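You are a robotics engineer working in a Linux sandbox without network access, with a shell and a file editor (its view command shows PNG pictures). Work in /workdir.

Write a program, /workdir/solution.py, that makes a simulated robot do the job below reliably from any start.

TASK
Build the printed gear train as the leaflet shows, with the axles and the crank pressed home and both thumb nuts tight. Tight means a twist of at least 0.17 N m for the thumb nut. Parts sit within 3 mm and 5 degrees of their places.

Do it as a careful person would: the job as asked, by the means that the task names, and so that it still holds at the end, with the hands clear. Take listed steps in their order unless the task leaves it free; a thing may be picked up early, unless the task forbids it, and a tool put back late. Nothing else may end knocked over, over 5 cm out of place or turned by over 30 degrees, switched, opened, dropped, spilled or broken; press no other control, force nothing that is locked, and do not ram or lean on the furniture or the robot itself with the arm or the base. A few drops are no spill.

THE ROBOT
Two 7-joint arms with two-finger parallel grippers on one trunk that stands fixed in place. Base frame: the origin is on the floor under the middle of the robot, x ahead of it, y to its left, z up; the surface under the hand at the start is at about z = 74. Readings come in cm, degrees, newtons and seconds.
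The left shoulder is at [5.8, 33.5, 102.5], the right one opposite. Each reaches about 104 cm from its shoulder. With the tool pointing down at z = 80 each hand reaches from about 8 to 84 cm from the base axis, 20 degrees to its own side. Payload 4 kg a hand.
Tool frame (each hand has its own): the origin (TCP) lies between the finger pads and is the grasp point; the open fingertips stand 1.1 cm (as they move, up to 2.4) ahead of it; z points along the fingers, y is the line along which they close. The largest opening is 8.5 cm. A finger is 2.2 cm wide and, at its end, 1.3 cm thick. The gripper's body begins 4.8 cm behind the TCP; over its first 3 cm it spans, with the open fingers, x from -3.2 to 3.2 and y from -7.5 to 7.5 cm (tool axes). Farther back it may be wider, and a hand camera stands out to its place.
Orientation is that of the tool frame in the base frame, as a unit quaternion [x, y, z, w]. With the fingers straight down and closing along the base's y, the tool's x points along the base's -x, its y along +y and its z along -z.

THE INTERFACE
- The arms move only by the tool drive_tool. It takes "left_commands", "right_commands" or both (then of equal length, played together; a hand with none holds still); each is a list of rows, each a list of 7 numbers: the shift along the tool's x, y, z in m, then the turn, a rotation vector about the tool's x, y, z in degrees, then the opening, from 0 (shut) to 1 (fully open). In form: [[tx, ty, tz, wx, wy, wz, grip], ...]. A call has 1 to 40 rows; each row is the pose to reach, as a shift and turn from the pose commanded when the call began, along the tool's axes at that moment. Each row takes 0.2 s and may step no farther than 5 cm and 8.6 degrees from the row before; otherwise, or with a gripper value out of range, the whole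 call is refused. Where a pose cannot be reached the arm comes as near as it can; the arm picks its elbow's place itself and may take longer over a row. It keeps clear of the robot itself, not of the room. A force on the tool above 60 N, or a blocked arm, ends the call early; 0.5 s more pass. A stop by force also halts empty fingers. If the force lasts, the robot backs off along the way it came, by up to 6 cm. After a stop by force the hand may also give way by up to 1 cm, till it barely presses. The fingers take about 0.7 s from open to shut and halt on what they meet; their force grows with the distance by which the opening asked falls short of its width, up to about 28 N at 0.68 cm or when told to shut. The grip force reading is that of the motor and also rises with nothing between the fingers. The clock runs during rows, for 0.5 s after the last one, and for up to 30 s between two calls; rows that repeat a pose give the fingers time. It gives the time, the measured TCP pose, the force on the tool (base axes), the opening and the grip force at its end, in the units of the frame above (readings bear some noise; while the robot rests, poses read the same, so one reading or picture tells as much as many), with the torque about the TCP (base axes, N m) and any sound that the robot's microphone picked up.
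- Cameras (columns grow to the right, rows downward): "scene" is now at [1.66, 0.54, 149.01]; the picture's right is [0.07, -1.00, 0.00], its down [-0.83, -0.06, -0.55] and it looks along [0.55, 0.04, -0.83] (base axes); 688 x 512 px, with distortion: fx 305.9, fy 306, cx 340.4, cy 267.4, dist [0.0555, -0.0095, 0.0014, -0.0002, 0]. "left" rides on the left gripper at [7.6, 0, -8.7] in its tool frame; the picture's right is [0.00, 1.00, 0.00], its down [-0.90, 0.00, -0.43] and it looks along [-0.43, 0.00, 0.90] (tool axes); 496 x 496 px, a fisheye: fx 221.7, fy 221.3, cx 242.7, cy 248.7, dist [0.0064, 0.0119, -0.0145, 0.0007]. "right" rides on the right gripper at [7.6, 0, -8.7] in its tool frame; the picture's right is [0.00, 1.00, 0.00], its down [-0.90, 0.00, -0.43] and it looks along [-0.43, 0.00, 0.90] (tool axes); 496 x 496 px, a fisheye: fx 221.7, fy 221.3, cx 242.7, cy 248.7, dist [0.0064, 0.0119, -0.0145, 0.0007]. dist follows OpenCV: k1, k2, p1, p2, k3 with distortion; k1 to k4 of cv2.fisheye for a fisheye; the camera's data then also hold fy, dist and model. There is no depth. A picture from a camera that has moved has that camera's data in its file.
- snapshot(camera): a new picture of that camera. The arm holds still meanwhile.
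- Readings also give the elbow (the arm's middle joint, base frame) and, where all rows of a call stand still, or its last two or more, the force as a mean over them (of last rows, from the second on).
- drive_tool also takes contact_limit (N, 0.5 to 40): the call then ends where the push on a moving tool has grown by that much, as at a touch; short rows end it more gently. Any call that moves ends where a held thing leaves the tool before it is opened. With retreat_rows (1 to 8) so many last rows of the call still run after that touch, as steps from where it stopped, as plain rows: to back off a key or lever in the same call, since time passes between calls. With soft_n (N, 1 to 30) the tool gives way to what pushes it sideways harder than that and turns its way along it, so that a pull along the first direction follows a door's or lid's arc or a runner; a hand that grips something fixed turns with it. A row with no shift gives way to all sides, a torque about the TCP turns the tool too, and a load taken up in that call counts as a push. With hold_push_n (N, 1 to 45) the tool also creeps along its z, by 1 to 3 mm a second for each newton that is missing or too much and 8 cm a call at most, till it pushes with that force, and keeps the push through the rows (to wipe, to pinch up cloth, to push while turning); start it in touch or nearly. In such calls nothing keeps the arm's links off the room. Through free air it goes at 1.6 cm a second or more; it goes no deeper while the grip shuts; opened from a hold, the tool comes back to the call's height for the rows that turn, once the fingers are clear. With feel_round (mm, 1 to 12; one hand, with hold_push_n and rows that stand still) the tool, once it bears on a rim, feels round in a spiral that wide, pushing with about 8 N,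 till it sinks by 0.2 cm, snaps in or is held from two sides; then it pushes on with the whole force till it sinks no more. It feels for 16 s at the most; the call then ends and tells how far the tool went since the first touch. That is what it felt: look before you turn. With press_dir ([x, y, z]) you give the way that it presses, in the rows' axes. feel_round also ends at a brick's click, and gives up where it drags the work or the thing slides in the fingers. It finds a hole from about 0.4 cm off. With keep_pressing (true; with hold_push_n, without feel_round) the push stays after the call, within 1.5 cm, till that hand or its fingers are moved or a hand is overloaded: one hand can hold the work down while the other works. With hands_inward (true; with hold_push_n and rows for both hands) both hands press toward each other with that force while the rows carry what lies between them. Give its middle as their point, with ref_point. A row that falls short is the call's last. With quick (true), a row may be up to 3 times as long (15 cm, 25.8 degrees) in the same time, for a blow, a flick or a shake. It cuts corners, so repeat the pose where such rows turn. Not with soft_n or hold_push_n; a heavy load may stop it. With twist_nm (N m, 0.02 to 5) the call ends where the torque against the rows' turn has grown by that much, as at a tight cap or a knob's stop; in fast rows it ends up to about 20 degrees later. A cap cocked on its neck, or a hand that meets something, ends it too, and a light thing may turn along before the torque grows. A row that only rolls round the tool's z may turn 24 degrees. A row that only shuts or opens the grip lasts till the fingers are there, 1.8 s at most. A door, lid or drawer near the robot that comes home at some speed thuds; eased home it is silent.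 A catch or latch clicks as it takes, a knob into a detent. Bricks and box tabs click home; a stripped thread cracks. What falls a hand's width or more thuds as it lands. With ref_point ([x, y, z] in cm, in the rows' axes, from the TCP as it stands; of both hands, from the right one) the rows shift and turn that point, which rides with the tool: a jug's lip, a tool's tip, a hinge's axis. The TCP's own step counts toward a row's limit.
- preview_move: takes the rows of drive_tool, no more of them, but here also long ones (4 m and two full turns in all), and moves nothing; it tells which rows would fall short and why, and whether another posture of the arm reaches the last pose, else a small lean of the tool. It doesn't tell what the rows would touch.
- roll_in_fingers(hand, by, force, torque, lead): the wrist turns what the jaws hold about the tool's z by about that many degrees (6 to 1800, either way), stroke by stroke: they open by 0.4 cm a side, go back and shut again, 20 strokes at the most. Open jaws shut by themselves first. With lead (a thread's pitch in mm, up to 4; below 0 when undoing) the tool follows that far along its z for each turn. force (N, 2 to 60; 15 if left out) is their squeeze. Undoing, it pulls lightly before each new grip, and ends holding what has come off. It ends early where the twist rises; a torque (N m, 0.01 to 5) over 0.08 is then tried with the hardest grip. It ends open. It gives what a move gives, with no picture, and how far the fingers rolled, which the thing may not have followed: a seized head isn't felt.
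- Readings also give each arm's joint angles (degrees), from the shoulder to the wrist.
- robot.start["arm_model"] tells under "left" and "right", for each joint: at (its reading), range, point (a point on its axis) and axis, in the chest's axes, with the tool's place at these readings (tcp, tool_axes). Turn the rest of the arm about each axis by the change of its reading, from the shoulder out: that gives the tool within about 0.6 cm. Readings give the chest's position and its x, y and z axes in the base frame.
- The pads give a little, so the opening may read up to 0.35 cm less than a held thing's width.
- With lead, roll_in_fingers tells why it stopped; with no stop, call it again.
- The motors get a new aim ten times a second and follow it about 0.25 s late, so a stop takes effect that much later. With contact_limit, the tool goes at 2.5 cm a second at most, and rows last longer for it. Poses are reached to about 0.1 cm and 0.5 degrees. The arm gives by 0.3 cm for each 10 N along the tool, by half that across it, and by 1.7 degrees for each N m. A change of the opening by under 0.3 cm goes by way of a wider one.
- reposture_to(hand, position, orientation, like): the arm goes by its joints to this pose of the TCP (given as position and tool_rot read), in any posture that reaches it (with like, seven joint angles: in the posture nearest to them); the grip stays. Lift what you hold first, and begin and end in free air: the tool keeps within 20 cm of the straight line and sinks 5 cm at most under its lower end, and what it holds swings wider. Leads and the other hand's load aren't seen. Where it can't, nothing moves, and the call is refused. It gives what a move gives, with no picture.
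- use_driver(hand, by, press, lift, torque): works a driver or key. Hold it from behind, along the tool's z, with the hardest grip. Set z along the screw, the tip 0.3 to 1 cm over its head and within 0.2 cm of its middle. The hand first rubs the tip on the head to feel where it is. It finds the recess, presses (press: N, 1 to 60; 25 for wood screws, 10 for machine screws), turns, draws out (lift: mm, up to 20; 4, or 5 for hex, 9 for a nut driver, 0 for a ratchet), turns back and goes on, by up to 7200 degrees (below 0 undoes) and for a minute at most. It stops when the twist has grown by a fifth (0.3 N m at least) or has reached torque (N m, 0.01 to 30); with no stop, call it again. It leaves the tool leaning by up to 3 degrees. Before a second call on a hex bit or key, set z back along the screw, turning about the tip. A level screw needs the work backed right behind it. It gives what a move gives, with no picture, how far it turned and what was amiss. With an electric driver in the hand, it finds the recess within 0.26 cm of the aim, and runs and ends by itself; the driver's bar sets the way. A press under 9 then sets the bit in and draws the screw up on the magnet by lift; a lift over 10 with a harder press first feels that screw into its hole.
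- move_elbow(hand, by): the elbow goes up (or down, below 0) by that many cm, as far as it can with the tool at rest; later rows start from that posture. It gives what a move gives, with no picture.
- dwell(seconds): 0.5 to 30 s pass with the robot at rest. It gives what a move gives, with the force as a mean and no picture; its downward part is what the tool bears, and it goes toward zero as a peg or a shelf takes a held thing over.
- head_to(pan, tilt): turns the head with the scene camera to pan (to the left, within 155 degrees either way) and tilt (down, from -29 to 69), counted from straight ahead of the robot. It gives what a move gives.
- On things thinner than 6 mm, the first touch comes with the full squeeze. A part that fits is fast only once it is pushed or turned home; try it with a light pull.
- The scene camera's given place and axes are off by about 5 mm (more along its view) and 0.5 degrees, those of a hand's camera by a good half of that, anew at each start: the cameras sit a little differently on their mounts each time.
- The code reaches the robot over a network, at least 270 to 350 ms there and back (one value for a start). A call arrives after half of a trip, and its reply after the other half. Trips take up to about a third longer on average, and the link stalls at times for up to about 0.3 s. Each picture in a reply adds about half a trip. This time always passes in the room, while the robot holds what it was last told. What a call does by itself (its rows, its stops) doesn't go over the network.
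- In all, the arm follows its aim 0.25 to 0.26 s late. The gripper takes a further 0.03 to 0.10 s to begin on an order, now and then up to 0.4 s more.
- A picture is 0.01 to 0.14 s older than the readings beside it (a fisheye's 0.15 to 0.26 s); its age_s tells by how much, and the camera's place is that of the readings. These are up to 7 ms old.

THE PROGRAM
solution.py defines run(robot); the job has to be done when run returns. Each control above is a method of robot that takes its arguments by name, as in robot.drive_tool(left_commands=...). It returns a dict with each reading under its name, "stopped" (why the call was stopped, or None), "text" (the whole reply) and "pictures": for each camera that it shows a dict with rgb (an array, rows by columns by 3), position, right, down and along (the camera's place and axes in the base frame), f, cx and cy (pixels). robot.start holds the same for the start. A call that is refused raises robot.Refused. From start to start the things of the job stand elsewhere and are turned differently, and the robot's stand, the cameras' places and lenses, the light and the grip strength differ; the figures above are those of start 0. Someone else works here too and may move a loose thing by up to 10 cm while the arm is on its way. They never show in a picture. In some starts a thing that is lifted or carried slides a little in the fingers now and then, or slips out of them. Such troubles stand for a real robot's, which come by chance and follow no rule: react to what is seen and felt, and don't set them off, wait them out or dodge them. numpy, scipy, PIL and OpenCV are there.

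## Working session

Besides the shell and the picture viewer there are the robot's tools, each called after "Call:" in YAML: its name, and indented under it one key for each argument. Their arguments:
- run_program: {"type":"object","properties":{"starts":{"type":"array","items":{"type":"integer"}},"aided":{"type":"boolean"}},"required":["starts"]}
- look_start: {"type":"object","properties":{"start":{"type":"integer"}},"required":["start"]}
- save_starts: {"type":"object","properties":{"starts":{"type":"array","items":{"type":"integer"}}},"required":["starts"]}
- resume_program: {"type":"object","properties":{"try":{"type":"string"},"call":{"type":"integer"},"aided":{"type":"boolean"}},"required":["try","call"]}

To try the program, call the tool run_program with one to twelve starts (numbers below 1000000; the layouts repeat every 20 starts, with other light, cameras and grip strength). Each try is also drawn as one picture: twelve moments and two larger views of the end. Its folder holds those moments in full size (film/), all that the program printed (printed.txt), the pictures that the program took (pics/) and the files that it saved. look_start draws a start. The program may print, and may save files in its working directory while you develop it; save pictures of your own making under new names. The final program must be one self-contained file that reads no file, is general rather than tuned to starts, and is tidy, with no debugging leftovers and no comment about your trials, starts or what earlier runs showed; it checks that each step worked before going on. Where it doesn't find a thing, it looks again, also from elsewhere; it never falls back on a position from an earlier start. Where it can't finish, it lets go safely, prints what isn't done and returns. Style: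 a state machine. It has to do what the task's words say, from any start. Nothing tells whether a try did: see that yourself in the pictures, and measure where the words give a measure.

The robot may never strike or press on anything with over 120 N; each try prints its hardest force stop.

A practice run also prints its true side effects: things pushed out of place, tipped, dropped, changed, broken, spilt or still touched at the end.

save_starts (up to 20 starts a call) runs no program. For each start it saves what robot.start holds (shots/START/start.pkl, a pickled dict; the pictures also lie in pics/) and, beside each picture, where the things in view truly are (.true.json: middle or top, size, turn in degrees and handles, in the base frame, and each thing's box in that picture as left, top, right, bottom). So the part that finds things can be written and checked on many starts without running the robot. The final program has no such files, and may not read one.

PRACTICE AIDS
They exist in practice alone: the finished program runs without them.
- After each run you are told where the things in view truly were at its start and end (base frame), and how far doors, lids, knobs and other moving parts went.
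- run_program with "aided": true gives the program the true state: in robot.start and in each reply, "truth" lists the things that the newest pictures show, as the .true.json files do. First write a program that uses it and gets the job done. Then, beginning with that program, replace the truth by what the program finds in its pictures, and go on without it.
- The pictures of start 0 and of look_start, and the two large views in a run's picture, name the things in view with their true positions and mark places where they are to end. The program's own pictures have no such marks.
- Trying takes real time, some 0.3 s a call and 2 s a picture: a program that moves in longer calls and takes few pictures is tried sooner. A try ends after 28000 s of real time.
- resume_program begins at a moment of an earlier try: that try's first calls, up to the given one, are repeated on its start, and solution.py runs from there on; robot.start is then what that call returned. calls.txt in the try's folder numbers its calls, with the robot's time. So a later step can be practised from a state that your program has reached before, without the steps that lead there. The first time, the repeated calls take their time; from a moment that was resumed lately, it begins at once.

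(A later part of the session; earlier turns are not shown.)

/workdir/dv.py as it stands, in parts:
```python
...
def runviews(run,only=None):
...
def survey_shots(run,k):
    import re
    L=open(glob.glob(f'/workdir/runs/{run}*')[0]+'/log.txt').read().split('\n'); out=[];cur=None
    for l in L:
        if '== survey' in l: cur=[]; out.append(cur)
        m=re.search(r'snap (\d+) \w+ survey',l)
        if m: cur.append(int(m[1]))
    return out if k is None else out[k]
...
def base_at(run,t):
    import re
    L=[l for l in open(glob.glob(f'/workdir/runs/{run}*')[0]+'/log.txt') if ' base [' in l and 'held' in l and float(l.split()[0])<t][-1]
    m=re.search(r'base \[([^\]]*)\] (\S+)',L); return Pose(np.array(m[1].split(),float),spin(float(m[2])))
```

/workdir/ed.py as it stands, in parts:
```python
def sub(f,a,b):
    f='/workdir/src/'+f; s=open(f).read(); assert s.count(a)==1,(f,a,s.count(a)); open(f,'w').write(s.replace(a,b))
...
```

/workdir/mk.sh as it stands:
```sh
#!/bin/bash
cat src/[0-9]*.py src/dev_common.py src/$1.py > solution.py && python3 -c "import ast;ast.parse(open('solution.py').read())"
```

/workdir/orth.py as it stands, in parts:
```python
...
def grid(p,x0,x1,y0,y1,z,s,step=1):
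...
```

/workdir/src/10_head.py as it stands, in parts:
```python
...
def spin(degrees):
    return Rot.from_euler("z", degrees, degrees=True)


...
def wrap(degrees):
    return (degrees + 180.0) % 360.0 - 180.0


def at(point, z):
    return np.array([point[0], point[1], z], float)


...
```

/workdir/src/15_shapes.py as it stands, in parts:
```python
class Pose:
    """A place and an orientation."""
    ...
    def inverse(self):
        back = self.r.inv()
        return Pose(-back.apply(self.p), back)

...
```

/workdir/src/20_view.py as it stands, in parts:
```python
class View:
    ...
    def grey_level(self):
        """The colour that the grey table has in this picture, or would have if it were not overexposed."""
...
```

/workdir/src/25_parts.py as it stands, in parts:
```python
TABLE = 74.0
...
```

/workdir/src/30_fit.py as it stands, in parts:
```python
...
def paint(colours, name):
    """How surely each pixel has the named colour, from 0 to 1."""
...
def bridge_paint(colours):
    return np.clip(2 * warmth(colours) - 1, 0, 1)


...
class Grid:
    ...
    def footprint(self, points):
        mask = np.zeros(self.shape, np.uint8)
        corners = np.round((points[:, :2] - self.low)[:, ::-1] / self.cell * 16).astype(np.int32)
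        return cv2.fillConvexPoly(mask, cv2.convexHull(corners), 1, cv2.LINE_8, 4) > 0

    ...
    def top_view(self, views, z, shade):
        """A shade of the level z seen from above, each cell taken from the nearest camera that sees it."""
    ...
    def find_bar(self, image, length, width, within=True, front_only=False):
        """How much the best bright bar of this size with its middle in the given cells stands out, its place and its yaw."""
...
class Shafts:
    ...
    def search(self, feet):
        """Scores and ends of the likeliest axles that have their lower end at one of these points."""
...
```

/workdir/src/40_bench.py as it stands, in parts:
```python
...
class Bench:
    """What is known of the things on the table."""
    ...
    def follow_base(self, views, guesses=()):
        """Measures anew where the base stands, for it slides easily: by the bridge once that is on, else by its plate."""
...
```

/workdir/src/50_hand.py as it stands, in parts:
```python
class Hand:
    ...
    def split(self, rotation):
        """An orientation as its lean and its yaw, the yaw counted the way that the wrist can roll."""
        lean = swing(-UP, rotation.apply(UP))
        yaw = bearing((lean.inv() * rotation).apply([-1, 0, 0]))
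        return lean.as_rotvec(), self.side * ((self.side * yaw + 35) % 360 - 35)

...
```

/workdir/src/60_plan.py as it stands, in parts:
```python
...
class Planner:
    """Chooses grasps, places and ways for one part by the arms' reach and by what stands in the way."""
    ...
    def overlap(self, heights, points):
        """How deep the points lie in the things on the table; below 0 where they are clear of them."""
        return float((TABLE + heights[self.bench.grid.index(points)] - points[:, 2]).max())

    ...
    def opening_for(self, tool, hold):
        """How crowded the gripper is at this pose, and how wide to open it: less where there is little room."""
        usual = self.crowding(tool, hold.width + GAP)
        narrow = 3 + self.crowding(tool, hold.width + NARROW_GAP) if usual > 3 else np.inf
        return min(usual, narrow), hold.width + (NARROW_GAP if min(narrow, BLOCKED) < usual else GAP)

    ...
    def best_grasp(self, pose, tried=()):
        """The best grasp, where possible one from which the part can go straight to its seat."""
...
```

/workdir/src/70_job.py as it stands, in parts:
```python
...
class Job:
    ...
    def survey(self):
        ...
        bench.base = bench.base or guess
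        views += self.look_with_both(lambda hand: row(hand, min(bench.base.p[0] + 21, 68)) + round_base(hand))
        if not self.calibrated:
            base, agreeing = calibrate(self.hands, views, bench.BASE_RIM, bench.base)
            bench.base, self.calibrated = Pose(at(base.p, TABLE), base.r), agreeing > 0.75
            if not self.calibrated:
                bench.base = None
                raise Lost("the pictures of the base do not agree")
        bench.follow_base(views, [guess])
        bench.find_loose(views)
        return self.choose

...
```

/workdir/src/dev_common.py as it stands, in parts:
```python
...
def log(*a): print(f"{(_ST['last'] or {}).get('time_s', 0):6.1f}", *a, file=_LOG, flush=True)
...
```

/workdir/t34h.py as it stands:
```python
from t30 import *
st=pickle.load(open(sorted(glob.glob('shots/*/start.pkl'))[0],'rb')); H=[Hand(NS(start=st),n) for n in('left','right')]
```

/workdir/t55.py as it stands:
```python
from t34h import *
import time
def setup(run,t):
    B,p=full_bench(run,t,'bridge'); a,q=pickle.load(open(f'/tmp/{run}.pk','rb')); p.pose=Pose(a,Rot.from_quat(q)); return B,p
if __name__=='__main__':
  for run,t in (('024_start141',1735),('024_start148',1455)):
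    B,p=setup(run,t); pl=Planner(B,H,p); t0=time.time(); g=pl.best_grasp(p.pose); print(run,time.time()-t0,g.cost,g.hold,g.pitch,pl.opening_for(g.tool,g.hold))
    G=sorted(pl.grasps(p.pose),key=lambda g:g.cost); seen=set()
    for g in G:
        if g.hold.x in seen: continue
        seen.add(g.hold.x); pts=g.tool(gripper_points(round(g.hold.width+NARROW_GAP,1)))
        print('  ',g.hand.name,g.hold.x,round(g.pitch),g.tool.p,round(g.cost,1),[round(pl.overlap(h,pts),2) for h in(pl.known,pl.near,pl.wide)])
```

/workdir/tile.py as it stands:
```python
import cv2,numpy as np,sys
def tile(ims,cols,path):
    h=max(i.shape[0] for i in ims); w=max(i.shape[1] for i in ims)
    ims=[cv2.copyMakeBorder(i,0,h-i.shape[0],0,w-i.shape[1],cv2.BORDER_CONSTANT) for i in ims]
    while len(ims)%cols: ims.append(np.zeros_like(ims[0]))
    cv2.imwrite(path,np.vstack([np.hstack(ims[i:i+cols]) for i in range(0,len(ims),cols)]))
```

```bash
cd /workdir; cat t49.py; echo ------; cat t54.py; echo -----; cat t56.py; ls runs | tail -40; diff -r bak/src_024 src | head -150
```

```text
# replays the perception of whole runs with the pictures brought to a level (left, right)
import sys; level=[float(x) for x in sys.argv[1].split(',')]; what=sys.argv[2]
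import dv
_p=dv.pks
import functools,numpy as np
@functools.lru_cache(2)
def pk(run):
    S=_p(run)
    for h,lv in zip(('left','right'),level):
        if not lv: continue
        G=[]
        for p in [p for p in S if p['hand']==h][::3]:
            v=dv.View.__new__(dv.View); v.rgb=p['rgb']; v.valid=np.zeros((496,496),bool); v.valid[40:300,80:420]=True; G.append(v.grey_level().max())
        gain=lv/np.median(G)
        for p in S:
            if p['hand']==h: p['rgb']=np.clip(p['rgb']*np.float32(gain),0,255).astype('uint8')
    return S
dv.pks=pk
from dv import *
import re
for run in sys.argv[3:]:
    L=open(f'runs/{run}/log.txt').read().split('\n'); V=runviews(run); out=[]; B=Bench()
    if 's' in what:
      try:
        S=survey_views(run,0); g=B.find_base(S[:4]); base0=base_at(run,220)
        HH=list({id(v.hand):v.hand for v in S}.values()); m0=[h.mount.copy() for h in HH]
        for h in HH: h.mount=np.zeros(6)
        b,ag=calibrate(HH,S,B.BASE_RIM,g); B.base=Pose(at(b.p,TABLE),b.r)
        out.append(f'agree {ag:.2f} dmount {max(abs(h.mount-m).max() for h,m in zip(HH,m0)):.2f} dbase {np.linalg.norm(b.p[:2]-base0.p[:2]):.2f}')
        B.find_loose(S); loose={}
        for l in L:
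            m=re.search(r'LOOSE (.*?) \[([^\]]*)\]',l)
            if m: loose.setdefault(m[1],np.array(m[2].split(),float))
            if '== choose' in l: break
        bad=[p.name for p in B.parts if p.name in loose and (p.pose is None or np.linalg.norm(p.pose(p.middle)-loose[p.name])>0.5)]
        out.append(f'bad {bad} clutter {(B.clutter>0).mean():.2f} leaflet {bool(B.leaflet)}')
      except Lost as e: out.append(f'SURVEY {e}')
    st=None; E=dict(axle=[],offer=[],offerB=[],check=[],bridge=[]); names=[p.name for p in B.parts]
    for k,l in enumerate(L if 'r' in what else []):
        m=re.match(r'\s*([\d.]+) == (\w+) ?(.*)',l)
        if m:
            st,name,idx=m[2],m[3],[]
            if name:
                part=B.parts[names.index(name)]
                for j,p in enumerate(B.parts): p.fitted=j<names.index(name)
            continue
        m=re.search(r'snap (\d+)',l)
        if m: idx.append(int(m[1]))
        m=re.search(r'found \[([^\]]*)\] (\S+) (\S+) true',l)
        try:
            if m and st=='find_axle' and 'pick' in L[k+1]:
                top=np.array(m[1].split(),float)+part.middle; t=axle_tops([V[i] for i in idx],top,1.5); E['axle'].append(np.linalg.norm(t[0][0]-top) if t else 9)
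            if m and st=='find_bridge' and 'pick' in L[k+1] and float(m[2])<1:
                pose=Pose(np.array(m[1].split(),float)-part.middle,spin(float(m[3]))); q=B.measure_bridge([V[i] for i in idx],pose.nudged([.15,-.15,0,0,0,.3])); E['bridge'].append(np.linalg.norm(q.p-pose.p)+abs(wrap(q.yaw-pose.yaw))/10)
            m=re.search(r'base \[([^\]]*)\] (\S+) true .* held \[([^\]]*)\] \[([^\]]*)\]',l)
            if m and idx and 'TROUBLE' not in L[k-1]:
                b=B.base=Pose(np.array(m[1].split(),float),spin(float(m[2]))); held=Pose(np.array(m[3].split(),float),Rot.from_rotvec(np.array(m[4].split(),float),degrees=True)); v=V[idx[0]]
                h2=B.in_hand(part,v,held); B.follow_base([v.without([(v.tool*held)(s) for s in part.solids])]); E['offerB' if names.index(name)>13 else 'offer'].append(np.linalg.norm(B.base.p-b.p)+abs(wrap(B.base.yaw-b.yaw))*.2+np.linalg.norm(h2.p-held.p)); B.base=b
            if 'CHECK' in l and idx and 'TROUBLE' not in L[k-1] and not B.is_seated(part,V[idx[0]]): out.append(f'UNSEATED {name} {np.round(B.last_check,2)}')
        except Lost as e: out.append(f'LOST {st} {name};')
    print(run[4:],*out,{k:float(round(max(e),2)) for k,e in E.items() if e},flush=True)
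------
from t34h import *
import re
for run in ('024_start140','024_start147','024_start152','023_start146','020_start82'):
    S=survey_views(run,-1); t=S[0].p['t']; B,p=full_bench(run,t,'crank'); k=len(S)
    if 'crank' not in S[0].tag and 'nut' not in S[0].tag: print(run,S[0].tag); continue
    for g in (1,1.35):
        for v in S: v.rgb=np.clip(v.rgb*np.float32(g),0,255).astype('uint8'); v.grey=v.grey_level()
        q=B.find_base(S[:-8]); print(run,S[0].tag,g,q.p-B.base.p,round(q.yaw-B.base.yaw,1))
ims=[]
for run,t in (('024_start141',1735),('024_start148',1455)):
    SS=[s for s in survey_shots(run,None)]; A=pks(run); s=[s for s in SS if s and A[s[0]]['t']<t][-1]; S=[v for v in runviews(run,s) if v]
    B,p=full_bench(run,t,'bridge'); p.pose=B.find_bridge(S); print(run,p.pose(p.middle),p.pose.tilt,p.pose.yaw,'base',B.base.p,B.base.yaw,'rack',B.rack.p,B.rack.yaw)
    idx=[i for i,a in enumerate(A) if t-60<a['t']<t and 'find_bridge' in a['tag']]; V=[v for v in runviews(run,idx) if v]; p.pose=B.measure_bridge(V,p.pose); print('  ',p.pose(p.middle),p.pose.tilt,p.pose.yaw)
    ims+=[overlay(v,p,p.pose,200,1) for v in V[1:4]]
    pl=Planner(B,H,p); g=pl.best_grasp(p.pose); print(g.cost,g.hold,g.pitch,pl.opening_for(g.tool,g.hold))
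    pickle.dump((p.pose.p,p.pose.r.as_quat()),open(f'/tmp/{run}.pk','wb'))
sheet(ims,3)
-----
from t55 import *
B,p=setup('024_start148',1455); pl=Planner(B,H,p); g=pl.best_grasp(p.pose); t=time.time(); print(pl.obstacle(g)); d=pl.drag(g); print(d and (d[0].name,d[1].p,d[1].yaw,d[2]),time.time()-t)
for run in ('021_start108','023_start130','022_start127','023_start151','023_start134','024_start145','023_start121','023_start139'):
    B,p=full_bench(run,220,'bridge'); pl=Planner(B,H,p); g=pl.best_grasp(p.pose); print(run,round(g.cost,1),g.hold.x,g.direct,pl.blocked(g))
021_start111
021_start113
021_start114
021_start117
021_start118
021_start119
022_start120
022_start122
022_start123
022_start125
022_start126
022_start127
022_start129
022_start131
022_start132
022_start135
022_start136
022_start138
023_start121
023_start124
023_start128
023_start130
023_start133
023_start134
023_start137
023_start139
023_start146
023_start149
023_start151
023_start171
024_start140
024_start141
024_start142
024_start143
024_start144
024_start145
024_start147
024_start148
024_start152
024_start155
diff -r bak/src_024/20_view.py src/20_view.py
49c49
<         """The colour that the grey table has in this picture."""
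---
>         """The colour that the grey table has in this picture, or would have if it were not overexposed."""
52,53c52,58
<         pale = pixels[(top > 95) & (top < 250) & (top - pixels.min(1) < 0.33 * top)]
<         return np.median(pale, 0) if len(pale) > 50 else np.full(3, 180, np.float32)
---
>         pale = (top > 0.52 * np.percentile(top, 85)) & (top - pixels.min(1) < 0.37 * top)
>         unclipped = pale & (top < 250)
>         if unclipped.sum() < 50:
>             return np.full(3, top.mean(), np.float32)
>         grey = np.median(pixels[unclipped], 0)
>         level = (pixels / grey).max(1)
>         return grey * np.median(level[pale]) / np.median(level[unclipped])
69,70c74,77
<         """Colours in units of the table's grey."""
<         return self.rgb[window].astype(np.float32) / self.grey
---
>         """Colours in units of the table's grey. A clipped channel counts as no darker than the others."""
>         raw = self.rgb[window].astype(np.float32)
>         colours = raw / self.grey
>         return colours + np.clip((raw - 240) / 12, 0, 1) * (colours.max(-1, keepdims=True) - colours)
diff -r bak/src_024/25_parts.py src/25_parts.py
70c70
<              [Hold(2.2, -0.15, x, slack=1) for x in (0.0, -1.9, 1.9)], 0.0, PLATE + 3.8, STUD_TOP),
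---
>              [Hold(2.2, -0.15, x, 1, abs(x) < 2) for x in (0, -1.9, 1.9, -5.6, 5.6, -9.5, 9.5, -12, 12)], 0.0, PLATE + 3.8, STUD_TOP),
diff -r bak/src_024/30_fit.py src/30_fit.py
3c3
< HUES = {"red": (-25, 13, 0.33), "orange": (15, 29.3, 0.4), "yellow": (41, 65, 0.42),
---
> HUES = {"red": (-25, 13, 0.33), "orange": (15, 29.3, 0.4), "yellow": (41, 75, 0.42),
163a164,168
> def warmth(colours):
>     """Tells orange from wood and from shadow, even where its red is clipped."""
>     return colours @ np.float32([1.2, -0.36, -0.48])
> 
> 
165c170
<     return paint(colours, "orange")
---
>     return np.clip(2 * warmth(colours) - 1, 0, 1)
diff -r bak/src_024/40_bench.py src/40_bench.py
127c127
<         return self.measure_bridge(nearest_views(views, pose.p, 6), pose) if score > 0.3 else None
---
>         return self.measure_bridge(nearest_views(views, pose.p, 6), pose) if score > 0.2 else None
135c135
<         pose, agreeing = self.BRIDGE_RIM.fit(views, pose, orangeness, freedoms, (0.8, 0.4, 0.2, 0.1), 3.0 + 7 * bridge.handled)
---
>         pose, agreeing = self.BRIDGE_RIM.fit(views, pose, warmth, freedoms, (0.8, 0.4, 0.2, 0.1), 3.0 + 7 * bridge.handled)
diff -r bak/src_024/60_plan.py src/60_plan.py
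124c124
<                 grasp.cost = effort + abs(hold.x) / 2 + (not hold.for_fitting) + (180 - tool.tilt) / 20 + abs(grasp.release) / 30
---
>                 grasp.cost = effort + min(abs(hold.x), 4) / 2 + (not hold.for_fitting) + (180 - tool.tilt) / 20 + abs(grasp.release) / 30
147c147
<             square = self.part.kind == "bridge" or grasp.hold.for_fitting and pose.tilt < 4 and abs(grasp.pitch) < 1
---
>             square = grasp.hold.for_fitting and (self.part.kind == "bridge" or pose.tilt < 4 and abs(grasp.pitch) < 1)
165a166,183
>         return None
> 
>     def drag(self, grasp):
>         """For a bridge that is hemmed in: a hand, where its closed fingertips bear on it, and how far they slide it to more room."""
>         part, pose = self.part, self.part.pose
>         if part.kind != "bridge" or not self.blocked(grasp):
>             return None
>         depth = max(0.0, self.overlap(self.known, pose(part.points))) + 0.2
>         presses = [(hand, Pose(pose([hold.x, 0, part.height]) + UP * tip_length(0), facing(pose.yaw + turn)))
>                    for hand, hold, turn in product(self.hands, part.holds, (90, 270))]
>         for by in pose.r.apply([(4, 0, 0), (-4, 0, 0), (0, 2, 0), (0, -2, 0), (8, 0, 0), (-8, 0, 0)]) * [1, 1, 0]:
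>             steps = np.linspace(0 * by, by, 9)
>             free = all(self.overlap(self.known, pose(part.points) + step) < depth for step in steps)
>             if free and not self.blocked(self.best_grasp(Pose(pose.p + by, pose.r))):
>                 ways = [[Pose(tool.p + step, tool.r) for step in steps[::2]] for _, tool in presses]
>                 costs = [max(hand.strain(tool) + self.crowding(tool, 0) for tool in way) for (hand, _), way in zip(presses, ways)]
>                 if min(costs) < BLOCKED:
>                     return *presses[np.argmin(costs)], by
diff -r bak/src_024/70_job.py src/70_job.py
15c15
<         self.tried, self.setbacks, self.surveys = [], 0, 0
---
>         self.tried, self.setbacks, self.surveys, self.drags = [], 0, 0, 0
303c303
<         """Grips and lifts the part, unless another has to be put aside first."""
---
>         """Grips and lifts the part, unless room has to be made first."""
305,306c305,306
<         hand, part, grasp = self.hand, self.part, self.grasp
<         obstacle = self.planner().obstacle(grasp)
---
>         hand, part, grasp, planner = self.hand, self.part, self.grasp, self.planner()
>         obstacle = planner.obstacle(grasp)
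309a310,311
>         if self.drags < 3 and planner.drag(grasp):
>             return self.drag
319a322,334
> 
>     def drag(self):
>         """Slides the part with the closed fingertips to where there is room to grip it."""
>         hand, tool, by = self.planner().drag(self.grasp)
>         self.drags += 1
>         self.use(hand)
>         hand.opening = 0.0
>         self.go(Pose(tool.p + 1.5 * UP, tool.r))
>         hand.follow([(Pose(tool.p - 0.5 * UP, tool.r), 0.15)], contact_limit=2)
>         hand.shift(by, 0.3, hold_push_n=4)
>         self.rise()
>         self.part.pose, self.part.handled = Pose(self.part.pose.p + by, self.part.pose.r), True
>         return self.survey
Only in src: dev_hem.py
```

```bash
cd /workdir; cat dv.py | head -70; cat t34h.py; (timeout 900 python3 t49.py 0,0 sr 023_start121 023_start124 023_start128 023_start130 023_start133 023_start134 023_start137 023_start139 023_start146 023_start149 023_start151 023_start171 024_start155 > /tmp/t49a.txt 2>&1 &)
```

```text
import sys,glob,pickle,types,numpy as np,cv2
sys.path.insert(0,'/workdir')
from tile import tile
np.set_printoptions(precision=2,suppress=True,linewidth=200)
exec(''.join(open(f).read() for f in sorted(glob.glob('/workdir/src/[0-9]*.py'))))
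class NS:
    def __init__(s,**k): s.__dict__.update(k)
def pks(run):
    d=glob.glob(f'/workdir/runs/{run}')[0]; import os
    if os.path.exists(d+'/shots.pkl'): return pickle.load(open(d+'/shots.pkl','rb'))
    S=[]; f=open(d+'/shots.pks','rb')
    while True:
        try: p=pickle.load(f)
        except EOFError: return S
        p['rgb']=cv2.imdecode(p['rgb'],1); S.append(p)
def views(run,mounts=None,only=None):
    V=[]; H={h:NS(name=h,mount=np.zeros(6) if mounts is None else mounts[h],bias=np.zeros(3) if mounts is None else mounts.get('bias',np.zeros(3))) for h in('left','right')}
    for i,p in enumerate(pks(run)):
        if p['hand']=='scene': continue
        if only and not only(i,p): V.append(None); continue
        h=H.get(p['hand'])
        h.width,h.pose=p['width'],Pose(p['tcp'],Rot.from_quat(p['quat']))
        v=View(p,h); v.tag=p['tag']; v.truth=p['truth']; v.i=i; v.p=p; V.append(v)
    return V
DATA=['010_start8','010_start17']+['011_start%d'%s for s in(21,22,23,24,25,27,29,31,34,38,39)]
def crop(v,P,r=45,f=4):
    u=np.round(v.project(P)).astype(int); im=cv2.getRectSubPix(np.ascontiguousarray(v.rgb[...,::-1]),(2*r,2*r),(float(u[0]),float(u[1])))
    return cv2.resize(im,None,fx=f,fy=f,interpolation=cv2.INTER_CUBIC)
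def label(im,t): cv2.putText(im,str(t),(4,16),0,.5,(0,0,255),1); return im
M=pickle.load(open('/workdir/mounts.pkl','rb'))
P={p.name:p for p in parts_in_order()}
def which(t):
    n=t['name'];h=t['size'][2]
    if 'spacer' in n: return {0.9:'green spacer',1.8:'blue spacer',2.7:'purple spacer'}.get(h)
    return {'bridge pillar':'pillar 1','drive pinion':'pinion','output gear':'output gear','gear bridge':'bridge','steel axle':'axle 1'}.get(n)
def overlay(v,part,pose,r=45,f=4,mask=False):
    u=np.round(v.project(pose(part.middle))).astype(int); im=crop(v,pose(part.middle),r,f)
    if mask:
        m=(paint(v.balanced(),part.colour)*255*(0.4+0.6*v.valid)+40*~v.valid).clip(0,255).astype(np.uint8)
        im=cv2.cvtColor(cv2.resize(cv2.getRectSubPix(m,(2*r,2*r),(float(u[0]),float(u[1]))),None,fx=f,fy=f,interpolation=cv2.INTER_NEAREST),cv2.COLOR_GRAY2BGR)
    for s in part.solids:
        uv=(v.project(pose(s))-u+r)*f-.5
        cv2.polylines(im,[cv2.convexHull(np.round(uv*16).astype(np.int32))],True,(255,0,255),1,cv2.LINE_AA,4)
    return im
def runviews(run,only=None):
    import re
    d=glob.glob(f'/workdir/runs/{run}*')[0]
    l=[x for x in open(d+'/log.txt') if 'mounts' in x]
    m=None
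    if l:
        a=re.findall(r'\[([^\]]*)\]',l[0].split('mounts')[1]); m={h:np.array(x.split(),float) for h,x in zip(('left','right'),a)}
        if len(a)>2: m['bias']=np.array(a[2].split(),float)
    return views(d.split('/')[-1],m,(lambda i,p:i in only) if only is not None else None)
def sheet(ims,cols,name='a'):
    h=max(i.shape[0] for i in ims); w=max(i.shape[1] for i in ims); rows=-(-len(ims)//cols); S=np.zeros((rows*h,cols*w,3),np.uint8)
    for k,i in enumerate(ims): S[k//cols*h:k//cols*h+i.shape[0],k%cols*w:k%cols*w+i.shape[1]]=i
    cv2.imwrite(f'/workdir/v/{name}.png',S)
def whole(v,f=1): return label(cv2.resize(np.ascontiguousarray(v.rgb[...,::-1]),None,fx=f,fy=f,interpolation=cv2.INTER_AREA),f'{v.i} {v.tag}')
def survey_shots(run,k):
    import re
    L=open(glob.glob(f'/workdir/runs/{run}*')[0]+'/log.txt').read().split('\n'); out=[];cur=None
    for l in L:
        if '== survey' in l: cur=[]; out.append(cur)
        m=re.search(r'snap (\d+) \w+ survey',l)
        if m: cur.append(int(m[1]))
    return out if k is None else out[k]
def survey_views(run,k): return [v for v in runviews(run,survey_shots(run,k)) if v]
def base_at(run,t):
    import re
    L=[l for l in open(glob.glob(f'/workdir/runs/{run}*')[0]+'/log.txt') if ' base [' in l and 'held' in l and float(l.split()[0])<t][-1]
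from t30 import *
st=pickle.load(open(sorted(glob.glob('shots/*/start.pkl'))[0],'rb')); H=[Hand(NS(start=st),n) for n in('left','right')]
```

```bash
cd /workdir; cat t30.py | head -30; grep -l "== survey \(thumb\|crank\)" runs/02*/log.txt runs/019*/log.txt
```

```text
from t19 import *
import functools
@functools.lru_cache(None)
def first(run):
    B=Bench(); B.base=base_at(run,200); B.find_loose(survey_views(run,0)); return B
def full_bench(run,t,name):
    B=copy.deepcopy(first(run)); B.base=base_at(run,t); k=[p.name for p in B.parts].index(name)
    for j,p in enumerate(B.parts): p.fitted=j<k
    B.parts[k].handled=True
    return B,B.parts[k]
if __name__=='__main__':
  for s,t in ((93,1200),(93,1330),(93,1480)):
    run=f'020_start{s}'; c=[c for c in inspects(run) if c['t']<t][-1]
    V=[v for v in runviews(run,c['idx']) if v]; B,part=full_bench(run,c['t'],c['name'])
    pt=c['pt']; views=B.unhidden(part,V,pt); r,o=B.match(part,views,pt); print('resting',r(part.middle),r.tilt,o, (B.heights([part],False)[B.grid.footprint(r(part.points))]>0).mean())
    pose,ov=B.examine(part,V,pt); print('examine',pose(part.middle),pose.tilt,ov,c['true'])
    point=fit_outline(views,part,Pose(pt-part.middle),[X,Y,Z],reach=1.5)[0](part.middle)
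    for st in [r,Pose(point-part.middle)]:
        f,o=fit_outline(views,part,st,[X,Y,Z,ROLL,PITCH,YAW],reach=.7); g=B.right_way_up(part,views,f); pts=g(part.points)
        print('  free',f(part.middle),round(f.tilt),np.mean(o).round(3),'->',round(g.tilt),(pts[:,2]-TABLE).min().round(2),(pts[:,2]-TABLE-B.support(part)[B.grid.index(pts)]).min().round(2))
runs/020_start81/log.txt
runs/020_start82/log.txt
runs/020_start83/log.txt
runs/020_start92/log.txt
runs/020_start93/log.txt
runs/020_start96/log.txt
runs/020_start97/log.txt
runs/020_start98/log.txt
runs/020_start99/log.txt
runs/021_start111/log.txt
runs/022_start129/log.txt
runs/022_start131/log.txt
runs/023_start130/log.txt
runs/023_start133/log.txt
runs/023_start146/log.txt
runs/024_start140/log.txt
runs/024_start144/log.txt
runs/024_start147/log.txt
runs/024_start152/log.txt
```

```bash
cd /workdir; cat > t57.py <<'E'
from t34h import *
import re, dv
cands={'old':lambda c:paint(c,'orange'),'new':bridge_paint,'max':lambda c:np.maximum(paint(c,'orange'),bridge_paint(c))}
for run in sys.argv[1:]:
  for s in survey_shots(run,None):
    if not s: continue
    S=[v for v in runviews(run,s) if v]
    if 'crank' not in S[0].tag and 'nut' not in S[0].tag: continue
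    B=Bench(); t=S[0].p['t']; B.base=base_at(run,t)
    L=[l for l in open(f'runs/{run}/log.txt') if 'mounts' in l and float(l.split()[0])>t]
    if not L: continue
    m=re.search(r'base \(array\(\[([^\]]*)\]\), ([-\d.]+)',L[0]); true=Pose(np.array(m[1].split(','),float),spin(float(m[2])))
    for p in B.parts[:16]: p.fitted=True
    out=[]
    for g in (1,1.3):
        for v in S: v.rgb=np.clip(v.rgb*np.float32(g),0,255).astype('uint8'); v.grey=v.grey_level()
        for n,f in cands.items():
            sc,xy,yaw=B.grid.find_bar(B.grid.top_view(S[:-8],TABLE+6.55,f),26.3,2.2,np.linalg.norm(B.grid.xy-B.base.p[:2],axis=-1)<12)
            d=true.inverse()(at(xy,TABLE)); out.append(f'{n} {sc:.2f} {d[0]:5.1f} {d[1]:4.1f} {wrap(2*(yaw-true.yaw))/2:4.1f}|')
    print(run[4:],int(t),int(S[0].grey.max()/1.3),*out,flush=True); break
E
python3 t57.py 021_start111 022_start129 022_start131 023_start130 023_start133 023_start146 024_start140 024_start144 024_start147 024_start152 020_start82 020_start92 020_start96; cat /tmp/t49a.txt
```

```text
start111 1000 156 old 0.89   0.1 -0.0  0.0| new 0.81   0.1 -0.0  0.0| max 0.82   0.1 -0.0  0.0| old 0.80   0.1 -0.0  0.0| new 0.82   0.1 -0.0  0.0| max 0.83  -0.2 -0.0  0.0|
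start129 1406 134 old 0.71  -0.3  0.0 -0.5| new 0.62  -1.2  0.0 -0.5| max 0.64  -1.2  0.0 -0.5| old 0.53   0.3  0.0 -0.5| new 0.57  -0.0  0.0 -0.5| max 0.59  -0.0  0.0 -0.5|
start131 882 156 old 0.91  -0.1  0.0  0.0| new 0.83  -0.1  0.0  0.0| max 0.84  -0.1  0.0  0.0| old 0.91  -0.1  0.0  0.0| new 0.84  -0.1  0.0  0.0| max 0.84  -0.1  0.0  0.0|
start130 1236 160 old 0.78   0.0  0.2 -0.8| new 0.76   0.0  0.2 -0.8| max 0.77   0.0  0.2 -0.8| old 0.20  -0.3  0.4 -0.8| new 0.56  -0.3  0.1 -0.8| max 0.57   0.0  0.2 -0.8|
start133 1062 179 old 0.79   1.0 -0.1  0.6| new 0.75   1.3 -0.1  0.6| max 0.78   1.0 -0.1  0.6| old 0.62   1.0 -0.1  0.6| new 0.72   1.0 -0.1  0.6| max 0.76   1.0 -0.1  0.6|
start146 1405 162 old 0.60   2.0 -0.0  0.2| new 0.64   2.0 -0.0 -0.8| max 0.62   2.0 -0.0 -0.8| old 0.60   2.0 -0.0  0.2| new 0.64   2.0 -0.0 -0.8| max 0.62   2.0 -0.0 -0.8|
start140 1739 184 old 0.57  -0.5 -0.1 -2.8| new 0.55   0.7 -0.1 -0.8| max 0.55  -0.5 -0.1 -2.8| old 0.23   3.7 -0.7  0.2| new 0.37   1.6 -0.4 -2.8| max 0.38   1.3 -0.4 -2.8|
start144 251 161 old 0.10   5.7 10.5 -45.7| new 0.12   2.7 10.5 -6.7| max 0.12   2.7 10.5 -6.7| old 0.08  -2.3 11.7 39.3| new 0.12   2.7 10.5 -6.7| max 0.12   2.7 10.5 -6.7|
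start147 1636 194 old 0.76   0.4 -0.1  1.0| new 0.74   1.9 -0.0 -0.0| max 0.75   0.4 -0.1  1.0| old 0.40   0.4 -0.1 -0.0| new 0.59   0.1 -0.1 -0.0| max 0.60   0.1 -0.1 -0.0|
start152 1307 150 old 0.80   1.1 -0.0 -0.2| new 0.78   1.1 -0.0 -0.2| max 0.79   1.1 -0.0 -0.2| old 0.43  -2.5  0.0 -0.2| new 0.69   1.1 -0.0 -0.2| max 0.72   1.1 -0.0 -0.2|
start82 1391 199 old 0.45   0.2  0.1 -1.0| new 0.56  -0.1  0.1 -1.0| max 0.57   0.2  0.1 -1.0| old 0.11  -0.1  1.0  0.0| new 0.23  -0.1  0.4  1.0| max 0.24  -0.1  0.4  1.0|
start92 2348 174 old 0.75   0.3  0.2 -0.2| new 0.75   0.0 -0.1 -0.2| max 0.76   0.0 -0.1 -0.2| old 0.26   0.0  0.2 -0.2| new 0.56   0.0 -0.1 -0.2| max 0.58   0.3  0.2 -0.2|
start96 2147 158 old 0.70   2.2 -0.1 -0.5| new 0.65   2.2 -0.1  0.5| max 0.67   2.2 -0.1  0.5| old 0.62  -2.1  0.1 -0.5| new 0.63   1.9 -0.1  0.5| max 0.67   1.9 -0.1  0.5|
start121 agree 0.99 dmount 0.00 dbase 0.03 bad [] clutter 0.11 leaflet True {'axle': 0.03, 'offer': 0.01, 'offerB': 0.02, 'bridge': 0.01}
start124 agree 0.99 dmount 0.02 dbase 0.02 bad [] clutter 0.11 leaflet True {'axle': 0.03, 'offer': 0.02, 'offerB': 0.03, 'bridge': 0.03}
```

```bash
cd /workdir; cat t55.py; cat > t58.py <<'E'
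from t55 import *
B,p=setup('024_start148',1455); pl=Planner(B,H,p); g=pl.best_grasp(p.pose); pose=p.pose; part=p
print(g.cost,g.hold,pl.opening_for(g.tool,g.hold), pose.p,pose.tilt,pose.yaw)
depth = max(0.0, pl.overlap(pl.known, pose(part.points))) + 0.2; print(depth)
for by in pose.r.apply([(4, 0, 0), (-4, 0, 0), (0, 2, 0), (0, -2, 0), (8, 0, 0), (-8, 0, 0)]) * [1, 1, 0]:
    steps = np.linspace(0 * by, by, 9); q=pl.best_grasp(Pose(pose.p + by, pose.r))
    print(by,np.array([pl.overlap(pl.known, pose(part.points) + step) for step in steps]), q and (q.hold.x,pl.opening_for(q.tool,q.hold)))
im=np.dstack([np.clip(pl.known*40,0,255),np.clip(B.clutter*60,0,255),B.grid.footprint(pose(part.points))*200]).astype('uint8')[::-1,::-1]
cv2.imwrite('v/a.png',cv2.resize(im,None,fx=3,fy=3,interpolation=cv2.INTER_NEAREST))
E
python3 t58.py
```

```text
from t34h import *
import time
def setup(run,t):
    B,p=full_bench(run,t,'bridge'); a,q=pickle.load(open(f'/tmp/{run}.pk','rb')); p.pose=Pose(a,Rot.from_quat(q)); return B,p
if __name__=='__main__':
  for run,t in (('024_start141',1735),('024_start148',1455)):
    B,p=setup(run,t); pl=Planner(B,H,p); t0=time.time(); g=pl.best_grasp(p.pose); print(run,time.time()-t0,g.cost,g.hold,g.pitch,pl.opening_for(g.tool,g.hold))
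    G=sorted(pl.grasps(p.pose),key=lambda g:g.cost); seen=set()
    for g in G:
        if g.hold.x in seen: continue
        seen.add(g.hold.x); pts=g.tool(gripper_points(round(g.hold.width+NARROW_GAP,1)))
        print('  ',g.hand.name,g.hold.x,round(g.pitch),g.tool.p,round(g.cost,1),[round(pl.overlap(h,pts),2) for h in(pl.known,pl.near,pl.wide)])
32.71983322725852 Hold(width=2.2, height=-0.15, x=0, slack=1, for_fitting=True) (np.float64(32.4590618460345), 2.9000000000000004) [52.09 -5.2  73.98] 0.778658409487632 -90.22764271944588
2.2418201648510605
[-0.02 -4.   -0.  ] [2.04 2.6  2.6  2.6  2.6  2.6  2.04 2.59 2.59] (12, (np.float64(4.286332862719291), 2.9000000000000004))
[0.02 4.   0.  ] [2.04 2.6  2.6  2.6  2.6  2.05 2.61 2.61 2.61] (0, (np.float64(32.4590618460345), 2.9000000000000004))
[ 2.   -0.01  0.  ] [2.04 2.04 2.04 2.04 2.64 2.64 2.64 2.64 2.64] (0, (np.float64(18.0580521526866), 2.9000000000000004))
[-2.    0.01 -0.  ] [2.04 2.04 1.04 1.06 1.06 1.06 1.06 1.99 2.01] (0, (np.float64(39.0), 2.9000000000000004))
[-0.03 -8.   -0.  ] [2.04 2.6  2.6  2.04 2.59 2.59 2.58 2.58 0.06] (12, (np.float64(0.0), 3.6))
[0.03 8.   0.  ] [2.04 2.6  2.6  2.61 2.61 2.05 2.61 2.61 2.62] (-12, (np.float64(0.0), 3.6))
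```

View /workdir/v/a.png

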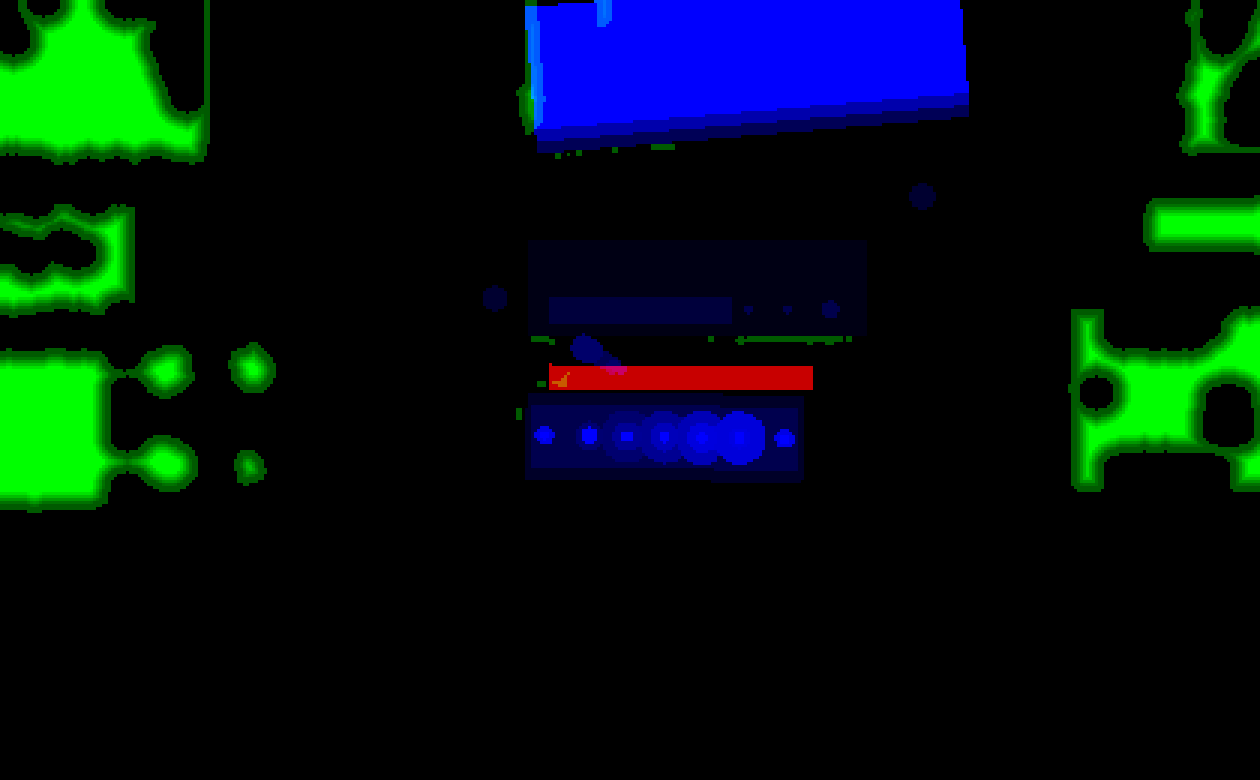

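```bash
cd /workdir; cat ed.py; python3 - <<'E'
from ed import *
sub('70_job.py',"bench.follow_base(views, [guess])","bench.follow_base(views, [guess * Pose((along, 0, 0)) for along in (0, -1.5, 1.5)])")
E
./mk.sh dev_hem; cat /tmp/t49a.txt
```

```text
def sub(f,a,b):
    f='/workdir/src/'+f; s=open(f).read(); assert s.count(a)==1,(f,a,s.count(a)); open(f,'w').write(s.replace(a,b))
def between(f,a,b,new):
    """replace from the start of marker a up to (not including) marker b"""
    f='/workdir/src/'+f; s=open(f).read(); assert s.count(a)==1,(a,s.count(a)); i=s.index(a); j=s.index(b,i+1) if b else len(s)
    open(f,'w').write(s[:i]+new+s[j:])
start121 agree 0.99 dmount 0.00 dbase 0.03 bad [] clutter 0.11 leaflet True {'axle': 0.03, 'offer': 0.01, 'offerB': 0.02, 'bridge': 0.01}
start124 agree 0.99 dmount 0.02 dbase 0.02 bad [] clutter 0.11 leaflet True {'axle': 0.03, 'offer': 0.02, 'offerB': 0.03, 'bridge': 0.03}
start128 agree 0.98 dmount 0.01 dbase 0.02 bad [] clutter 0.10 leaflet True {'axle': 0.03, 'offer': 0.01, 'offerB': 0.07, 'bridge': 0.02}
start130 agree 0.97 dmount 0.01 dbase 0.03 bad [] clutter 0.12 leaflet True {'axle': 0.03, 'offer': 0.05, 'offerB': 0.04, 'bridge': 0.02}
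```

Call:
run_program:
  starts: [140,141,148,147]

```text
start 140: the program crashed; ended at 120 s after 50 calls; force stops 0; side effects: none; picture: runs/025_start140/film.png
truly, at the start (base frame, cm): gear train base middle [42.8, 4.7, 77.9], turned -90.0 degrees; bridge pillar middle [64.8, 26.0, 75.9], turned -136.0 degrees; bridge pillar middle [50.4, 19.0, 75.9], turned 145.0 degrees; drive pinion middle [46.1, 36.4, 77.0], turned -116.0 degrees; double gear middle [41.1, -18.1, 74.9], turned 62.0 degrees; double gear middle [47.3, 27.4, 74.9], turned 69.0 degrees; gear spacer middle [40.9, -25.9, 74.4], turned 161.0 degrees; double gear middle [57.2, -28.8, 74.9], turned 100.0 degrees; gear spacer middle [39.3, 25.4, 74.9], turned 86.0 degrees; output gear middle [56.8, 27.5, 74.5], turned 66.0 degrees; gear spacer middle [50.4, -19.4, 75.3], turned 162.0 degrees; gear bridge middle [64.1, 3.6, 75.9], turned -91.0 degrees; steel axle middle [59.1, 16.7, 77.4], turned 89.0 degrees; steel axle middle [59.1, 13.1, 77.4], turned 89.0 degrees; steel axle middle [59.0, 9.5, 77.4], turned 89.0 degrees; steel axle middle [59.0, 5.9, 77.4], turned 89.0 degrees
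truly, at the end (base frame, cm): gear train base middle [42.8, 4.7, 77.9], turned -90.0 degrees; bridge pillar middle [64.8, 26.0, 75.9], turned -136.0 degrees; bridge pillar middle [48.2, 5.7, 75.9], turned 56.0 degrees; drive pinion middle [46.1, 36.4, 77.0], turned -116.0 degrees; double gear middle [41.1, -18.1, 74.9], turned 62.0 degrees; double gear middle [47.3, 27.4, 74.9], turned 69.0 degrees; gear spacer middle [40.9, -25.9, 74.4], turned 161.0 degrees; double gear middle [57.2, -28.8, 74.9], turned 100.0 degrees; gear spacer middle [39.3, 25.4, 74.9], turned 86.0 degrees; output gear middle [56.8, 27.5, 74.5], turned 66.0 degrees; gear spacer middle [50.4, -19.4, 75.3], turned 162.0 degrees; gear bridge middle [64.1, 3.6, 75.9], turned -91.0 degrees; steel axle middle [59.1, 16.7, 77.4], turned 89.0 degrees; steel axle middle [59.1, 13.1, 77.4], turned 89.0 degrees; steel axle middle [59.0, 9.5, 77.4], turned 89.0 degrees; steel axle middle [59.0, 5.9, 77.4], turned 89.0 degrees
(-1, 5.6, 1.4)
Traceback (most recent call last):
  File "solution.py", line 2029, in run
    drive(job, surveys=7, limit=1300)
    ~~~~~^^^^^^^^^^^^^^^^^^^^^^^^^^^^
  File "solution.py", line 2002, in drive
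    log('  base', job.bench.base.p, round(job.bench.base.yaw, 2), 'true', T and (T[0]['centre'], T[0].get('yaw')), 'held', job.held.p, job.held.r.as_rotvec(degrees=True), 'goal', job.goal.p)
                                                                                                                                                                                   ^^^^^^^^
AttributeError: 'J' object has no attribute 'goal'

start 141: the program crashed; ended at 127 s after 51 calls; force stops 0; side effects: none; picture: runs/025_start141/film.png
truly, at the start (base frame, cm): gear train base middle [35.3, 7.8, 77.9], turned -79.0 degrees; bridge pillar middle [54.9, -20.2, 75.9], turned 15.0 degrees; bridge pillar middle [32.2, -16.4, 75.9], turned -46.0 degrees; drive pinion middle [30.2, 32.9, 77.0], turned -113.0 degrees; double gear middle [32.2, -25.1, 74.9], turned 144.0 degrees; double gear middle [52.8, 41.1, 74.9], turned 177.0 degrees; gear spacer middle [44.8, -28.0, 74.4], turned 0.0 degrees; double gear middle [44.9, -20.1, 74.9], turned -96.0 degrees; gear spacer middle [36.2, 26.1, 74.9], turned -1.0 degrees; output gear middle [45.1, 30.6, 74.5], turned 108.0 degrees; gear spacer middle [68.4, -14.6, 75.3], turned -104.0 degrees; gear bridge middle [53.0, 5.8, 75.9], turned -94.0 degrees; steel axle middle [48.8, 19.1, 77.4], turned 86.0 degrees; steel axle middle [48.5, 15.5, 77.4], turned 86.0 degrees; steel axle middle [48.3, 11.9, 77.4], turned 86.0 degrees; steel axle middle [48.1, 8.3, 77.4], turned 86.0 degrees
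truly, at the end (base frame, cm): gear train base middle [35.3, 7.8, 77.9], turned -79.0 degrees; bridge pillar middle [41.2, 9.0, 75.9], turned -67.0 degrees; bridge pillar middle [32.2, -16.4, 75.9], turned -46.0 degrees; drive pinion middle [30.2, 32.9, 77.0], turned -113.0 degrees; double gear middle [32.2, -25.1, 74.9], turned 144.0 degrees; double gear middle [52.8, 41.1, 74.9], turned 177.0 degrees; gear spacer middle [44.8, -28.0, 74.4], turned 0.0 degrees; double gear middle [44.9, -20.1, 74.9], turned -96.0 degrees; gear spacer middle [36.2, 26.1, 74.9], turned -1.0 degrees; output gear middle [45.1, 30.6, 74.5], turned 108.0 degrees; gear spacer middle [68.4, -14.6, 75.3], turned -104.0 degrees; gear bridge middle [53.0, 5.8, 75.9], turned -94.0 degrees; steel axle middle [48.8, 19.1, 77.4], turned 86.0 degrees; steel axle middle [48.5, 15.5, 77.4], turned 86.0 degrees; steel axle middle [48.3, 11.9, 77.4], turned 86.0 degrees; steel axle middle [48.1, 8.3, 77.4], turned 86.0 degrees
(0, 5.9, 1.6)
Traceback (most recent call last):
  File "solution.py", line 2029, in run
    drive(job, surveys=7, limit=1300)
    ~~~~~^^^^^^^^^^^^^^^^^^^^^^^^^^^^
  File "solution.py", line 2002, in drive
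    log('  base', job.bench.base.p, round(job.bench.base.yaw, 2), 'true', T and (T[0]['centre'], T[0].get('yaw')), 'held', job.held.p, job.held.r.as_rotvec(degrees=True), 'goal', job.goal.p)
                                                                                                                                                                                   ^^^^^^^^
AttributeError: 'J' object has no attribute 'goal'

start 148: the program crashed; ended at 149 s after 60 calls; force stops 0; side effects: none; picture: runs/025_start148/film.png
truly, at the start (base frame, cm): gear train base middle [46.1, -3.7, 77.9], turned -91.0 degrees; bridge pillar middle [69.5, 8.2, 75.9], turned -13.0 degrees; bridge pillar middle [36.5, 3.9, 75.9], turned 89.0 degrees; drive pinion middle [59.7, 19.9, 77.0], turned 31.0 degrees; double gear middle [62.9, -28.7, 74.9], turned -6.0 degrees; double gear middle [49.2, 18.8, 74.9], turned -146.0 degrees; gear spacer middle [70.2, -4.0, 74.4], turned -47.0 degrees; double gear middle [47.2, -32.9, 74.9], turned 29.0 degrees; gear spacer middle [72.2, 15.2, 74.9], turned -84.0 degrees; output gear middle [55.2, 27.6, 74.5], turned -179.0 degrees; gear spacer middle [43.6, -22.0, 75.3], turned 2.0 degrees; gear bridge middle [63.9, -7.0, 75.9], turned -90.0 degrees; steel axle middle [58.8, 6.0, 77.4], turned 90.0 degrees; steel axle middle [58.8, 2.4, 77.4], turned 90.0 degrees; steel axle middle [58.8, -1.2, 77.4], turned 90.0 degrees; steel axle middle [58.8, -4.8, 77.4], turned 90.0 degrees
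truly, at the end (base frame, cm): gear train base middle [46.1, -3.7, 77.9], turned -91.0 degrees; bridge pillar middle [69.5, 8.2, 75.9], turned -13.0 degrees; bridge pillar middle [51.7, -4.1, 75.9], turned 12.0 degrees; drive pinion middle [59.7, 19.9, 77.0], turned 31.0 degrees; double gear middle [62.9, -28.7, 74.9], turned -6.0 degrees; double gear middle [49.2, 18.8, 74.9], turned -146.0 degrees; gear spacer middle [70.2, -4.0, 74.4], turned -47.0 degrees; double gear middle [47.2, -32.9, 74.9], turned 29.0 degrees; gear spacer middle [72.2, 15.2, 74.9], turned -84.0 degrees; output gear middle [55.2, 27.6, 74.5], turned -179.0 degrees; gear spacer middle [43.6, -22.0, 75.3], turned 2.0 degrees; gear bridge middle [63.9, -7.0, 75.9], turned -90.0 degrees; steel axle middle [58.8, 6.0, 77.4], turned 90.0 degrees; steel axle middle [58.8, 2.4, 77.4], turned 90.0 degrees; steel axle middle [58.8, -1.2, 77.4], turned 90.0 degrees; steel axle middle [58.8, -4.8, 77.4], turned 90.0 degrees
(0.5, 5.75, 1.4)
Traceback (most recent call last):
  File "solution.py", line 2029, in run
    drive(job, surveys=7, limit=1300)
    ~~~~~^^^^^^^^^^^^^^^^^^^^^^^^^^^^
  File "solution.py", line 2002, in drive
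    log('  base', job.bench.base.p, round(job.bench.base.yaw, 2), 'true', T and (T[0]['centre'], T[0].get('yaw')), 'held', job.held.p, job.held.r.as_rotvec(degrees=True), 'goal', job.goal.p)
                                                                                                                                                                                   ^^^^^^^^
AttributeError: 'J' object has no attribute 'goal'

start 147: the program crashed; ended at 126 s after 53 calls; force stops 0; side effects: none; picture: runs/025_start147/film.png
truly, at the start (base frame, cm): gear train base middle [47.6, 1.3, 77.9], turned -83.0 degrees; bridge pillar middle [37.2, 1.9, 75.9], turned -24.0 degrees; bridge pillar middle [38.9, -9.3, 75.9], turned -114.0 degrees; drive pinion middle [58.2, 21.2, 77.0], turned 90.0 degrees; double gear middle [43.0, -20.1, 74.9], turned -37.0 degrees; double gear middle [42.3, 34.4, 74.9], turned -41.0 degrees; gear spacer middle [71.5, -31.7, 74.4], turned -27.0 degrees; double gear middle [54.5, -25.4, 74.9], turned -167.0 degrees; gear spacer middle [47.8, 18.1, 74.9], turned -107.0 degrees; output gear middle [43.9, 25.3, 74.5], turned 154.0 degrees; gear spacer middle [37.0, -5.4, 75.3], turned 177.0 degrees; gear bridge middle [63.4, -3.0, 75.9], turned -90.0 degrees; steel axle middle [58.2, 10.0, 77.4], turned 90.0 degrees; steel axle middle [58.3, 6.4, 77.4], turned 90.0 degrees; steel axle middle [58.3, 2.8, 77.4], turned 90.0 degrees; steel axle middle [58.3, -0.8, 77.4], turned 90.0 degrees
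truly, at the end (base frame, cm): gear train base middle [47.6, 1.3, 77.9], turned -83.0 degrees; bridge pillar middle [37.2, 1.9, 75.9], turned -24.0 degrees; bridge pillar middle [53.3, 2.1, 75.9], turned 156.0 degrees; drive pinion middle [58.2, 21.2, 77.0], turned 90.0 degrees; double gear middle [43.0, -20.1, 74.9], turned -37.0 degrees; double gear middle [42.3, 34.4, 74.9], turned -41.0 degrees; gear spacer middle [71.5, -31.7, 74.4], turned -27.0 degrees; double gear middle [54.5, -25.4, 74.9], turned -167.0 degrees; gear spacer middle [47.8, 18.1, 74.9], turned -107.0 degrees; output gear middle [43.9, 25.3, 74.5], turned 154.0 degrees; gear spacer middle [37.0, -5.4, 75.3], turned 177.0 degrees; gear bridge middle [63.4, -3.0, 75.9], turned -90.0 degrees; steel axle middle [58.2, 10.0, 77.4], turned 90.0 degrees; steel axle middle [58.3, 6.4, 77.4], turned 90.0 degrees; steel axle middle [58.3, 2.8, 77.4], turned 90.0 degrees; steel axle middle [58.3, -0.8, 77.4], turned 90.0 degrees
(0, 5.9, 1.6)
Traceback (most recent call last):
  File "solution.py", line 2029, in run
    drive(job, surveys=7, limit=1300)
    ~~~~~^^^^^^^^^^^^^^^^^^^^^^^^^^^^
  File "solution.py", line 2002, in drive
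    log('  base', job.bench.base.p, round(job.bench.base.yaw, 2), 'true', T and (T[0]['centre'], T[0].get('yaw')), 'held', job.held.p, job.held.r.as_rotvec(degrees=True), 'goal', job.goal.p)
                                                                                                                                                                                   ^^^^^^^^
AttributeError: 'J' object has no attribute 'goal'
```

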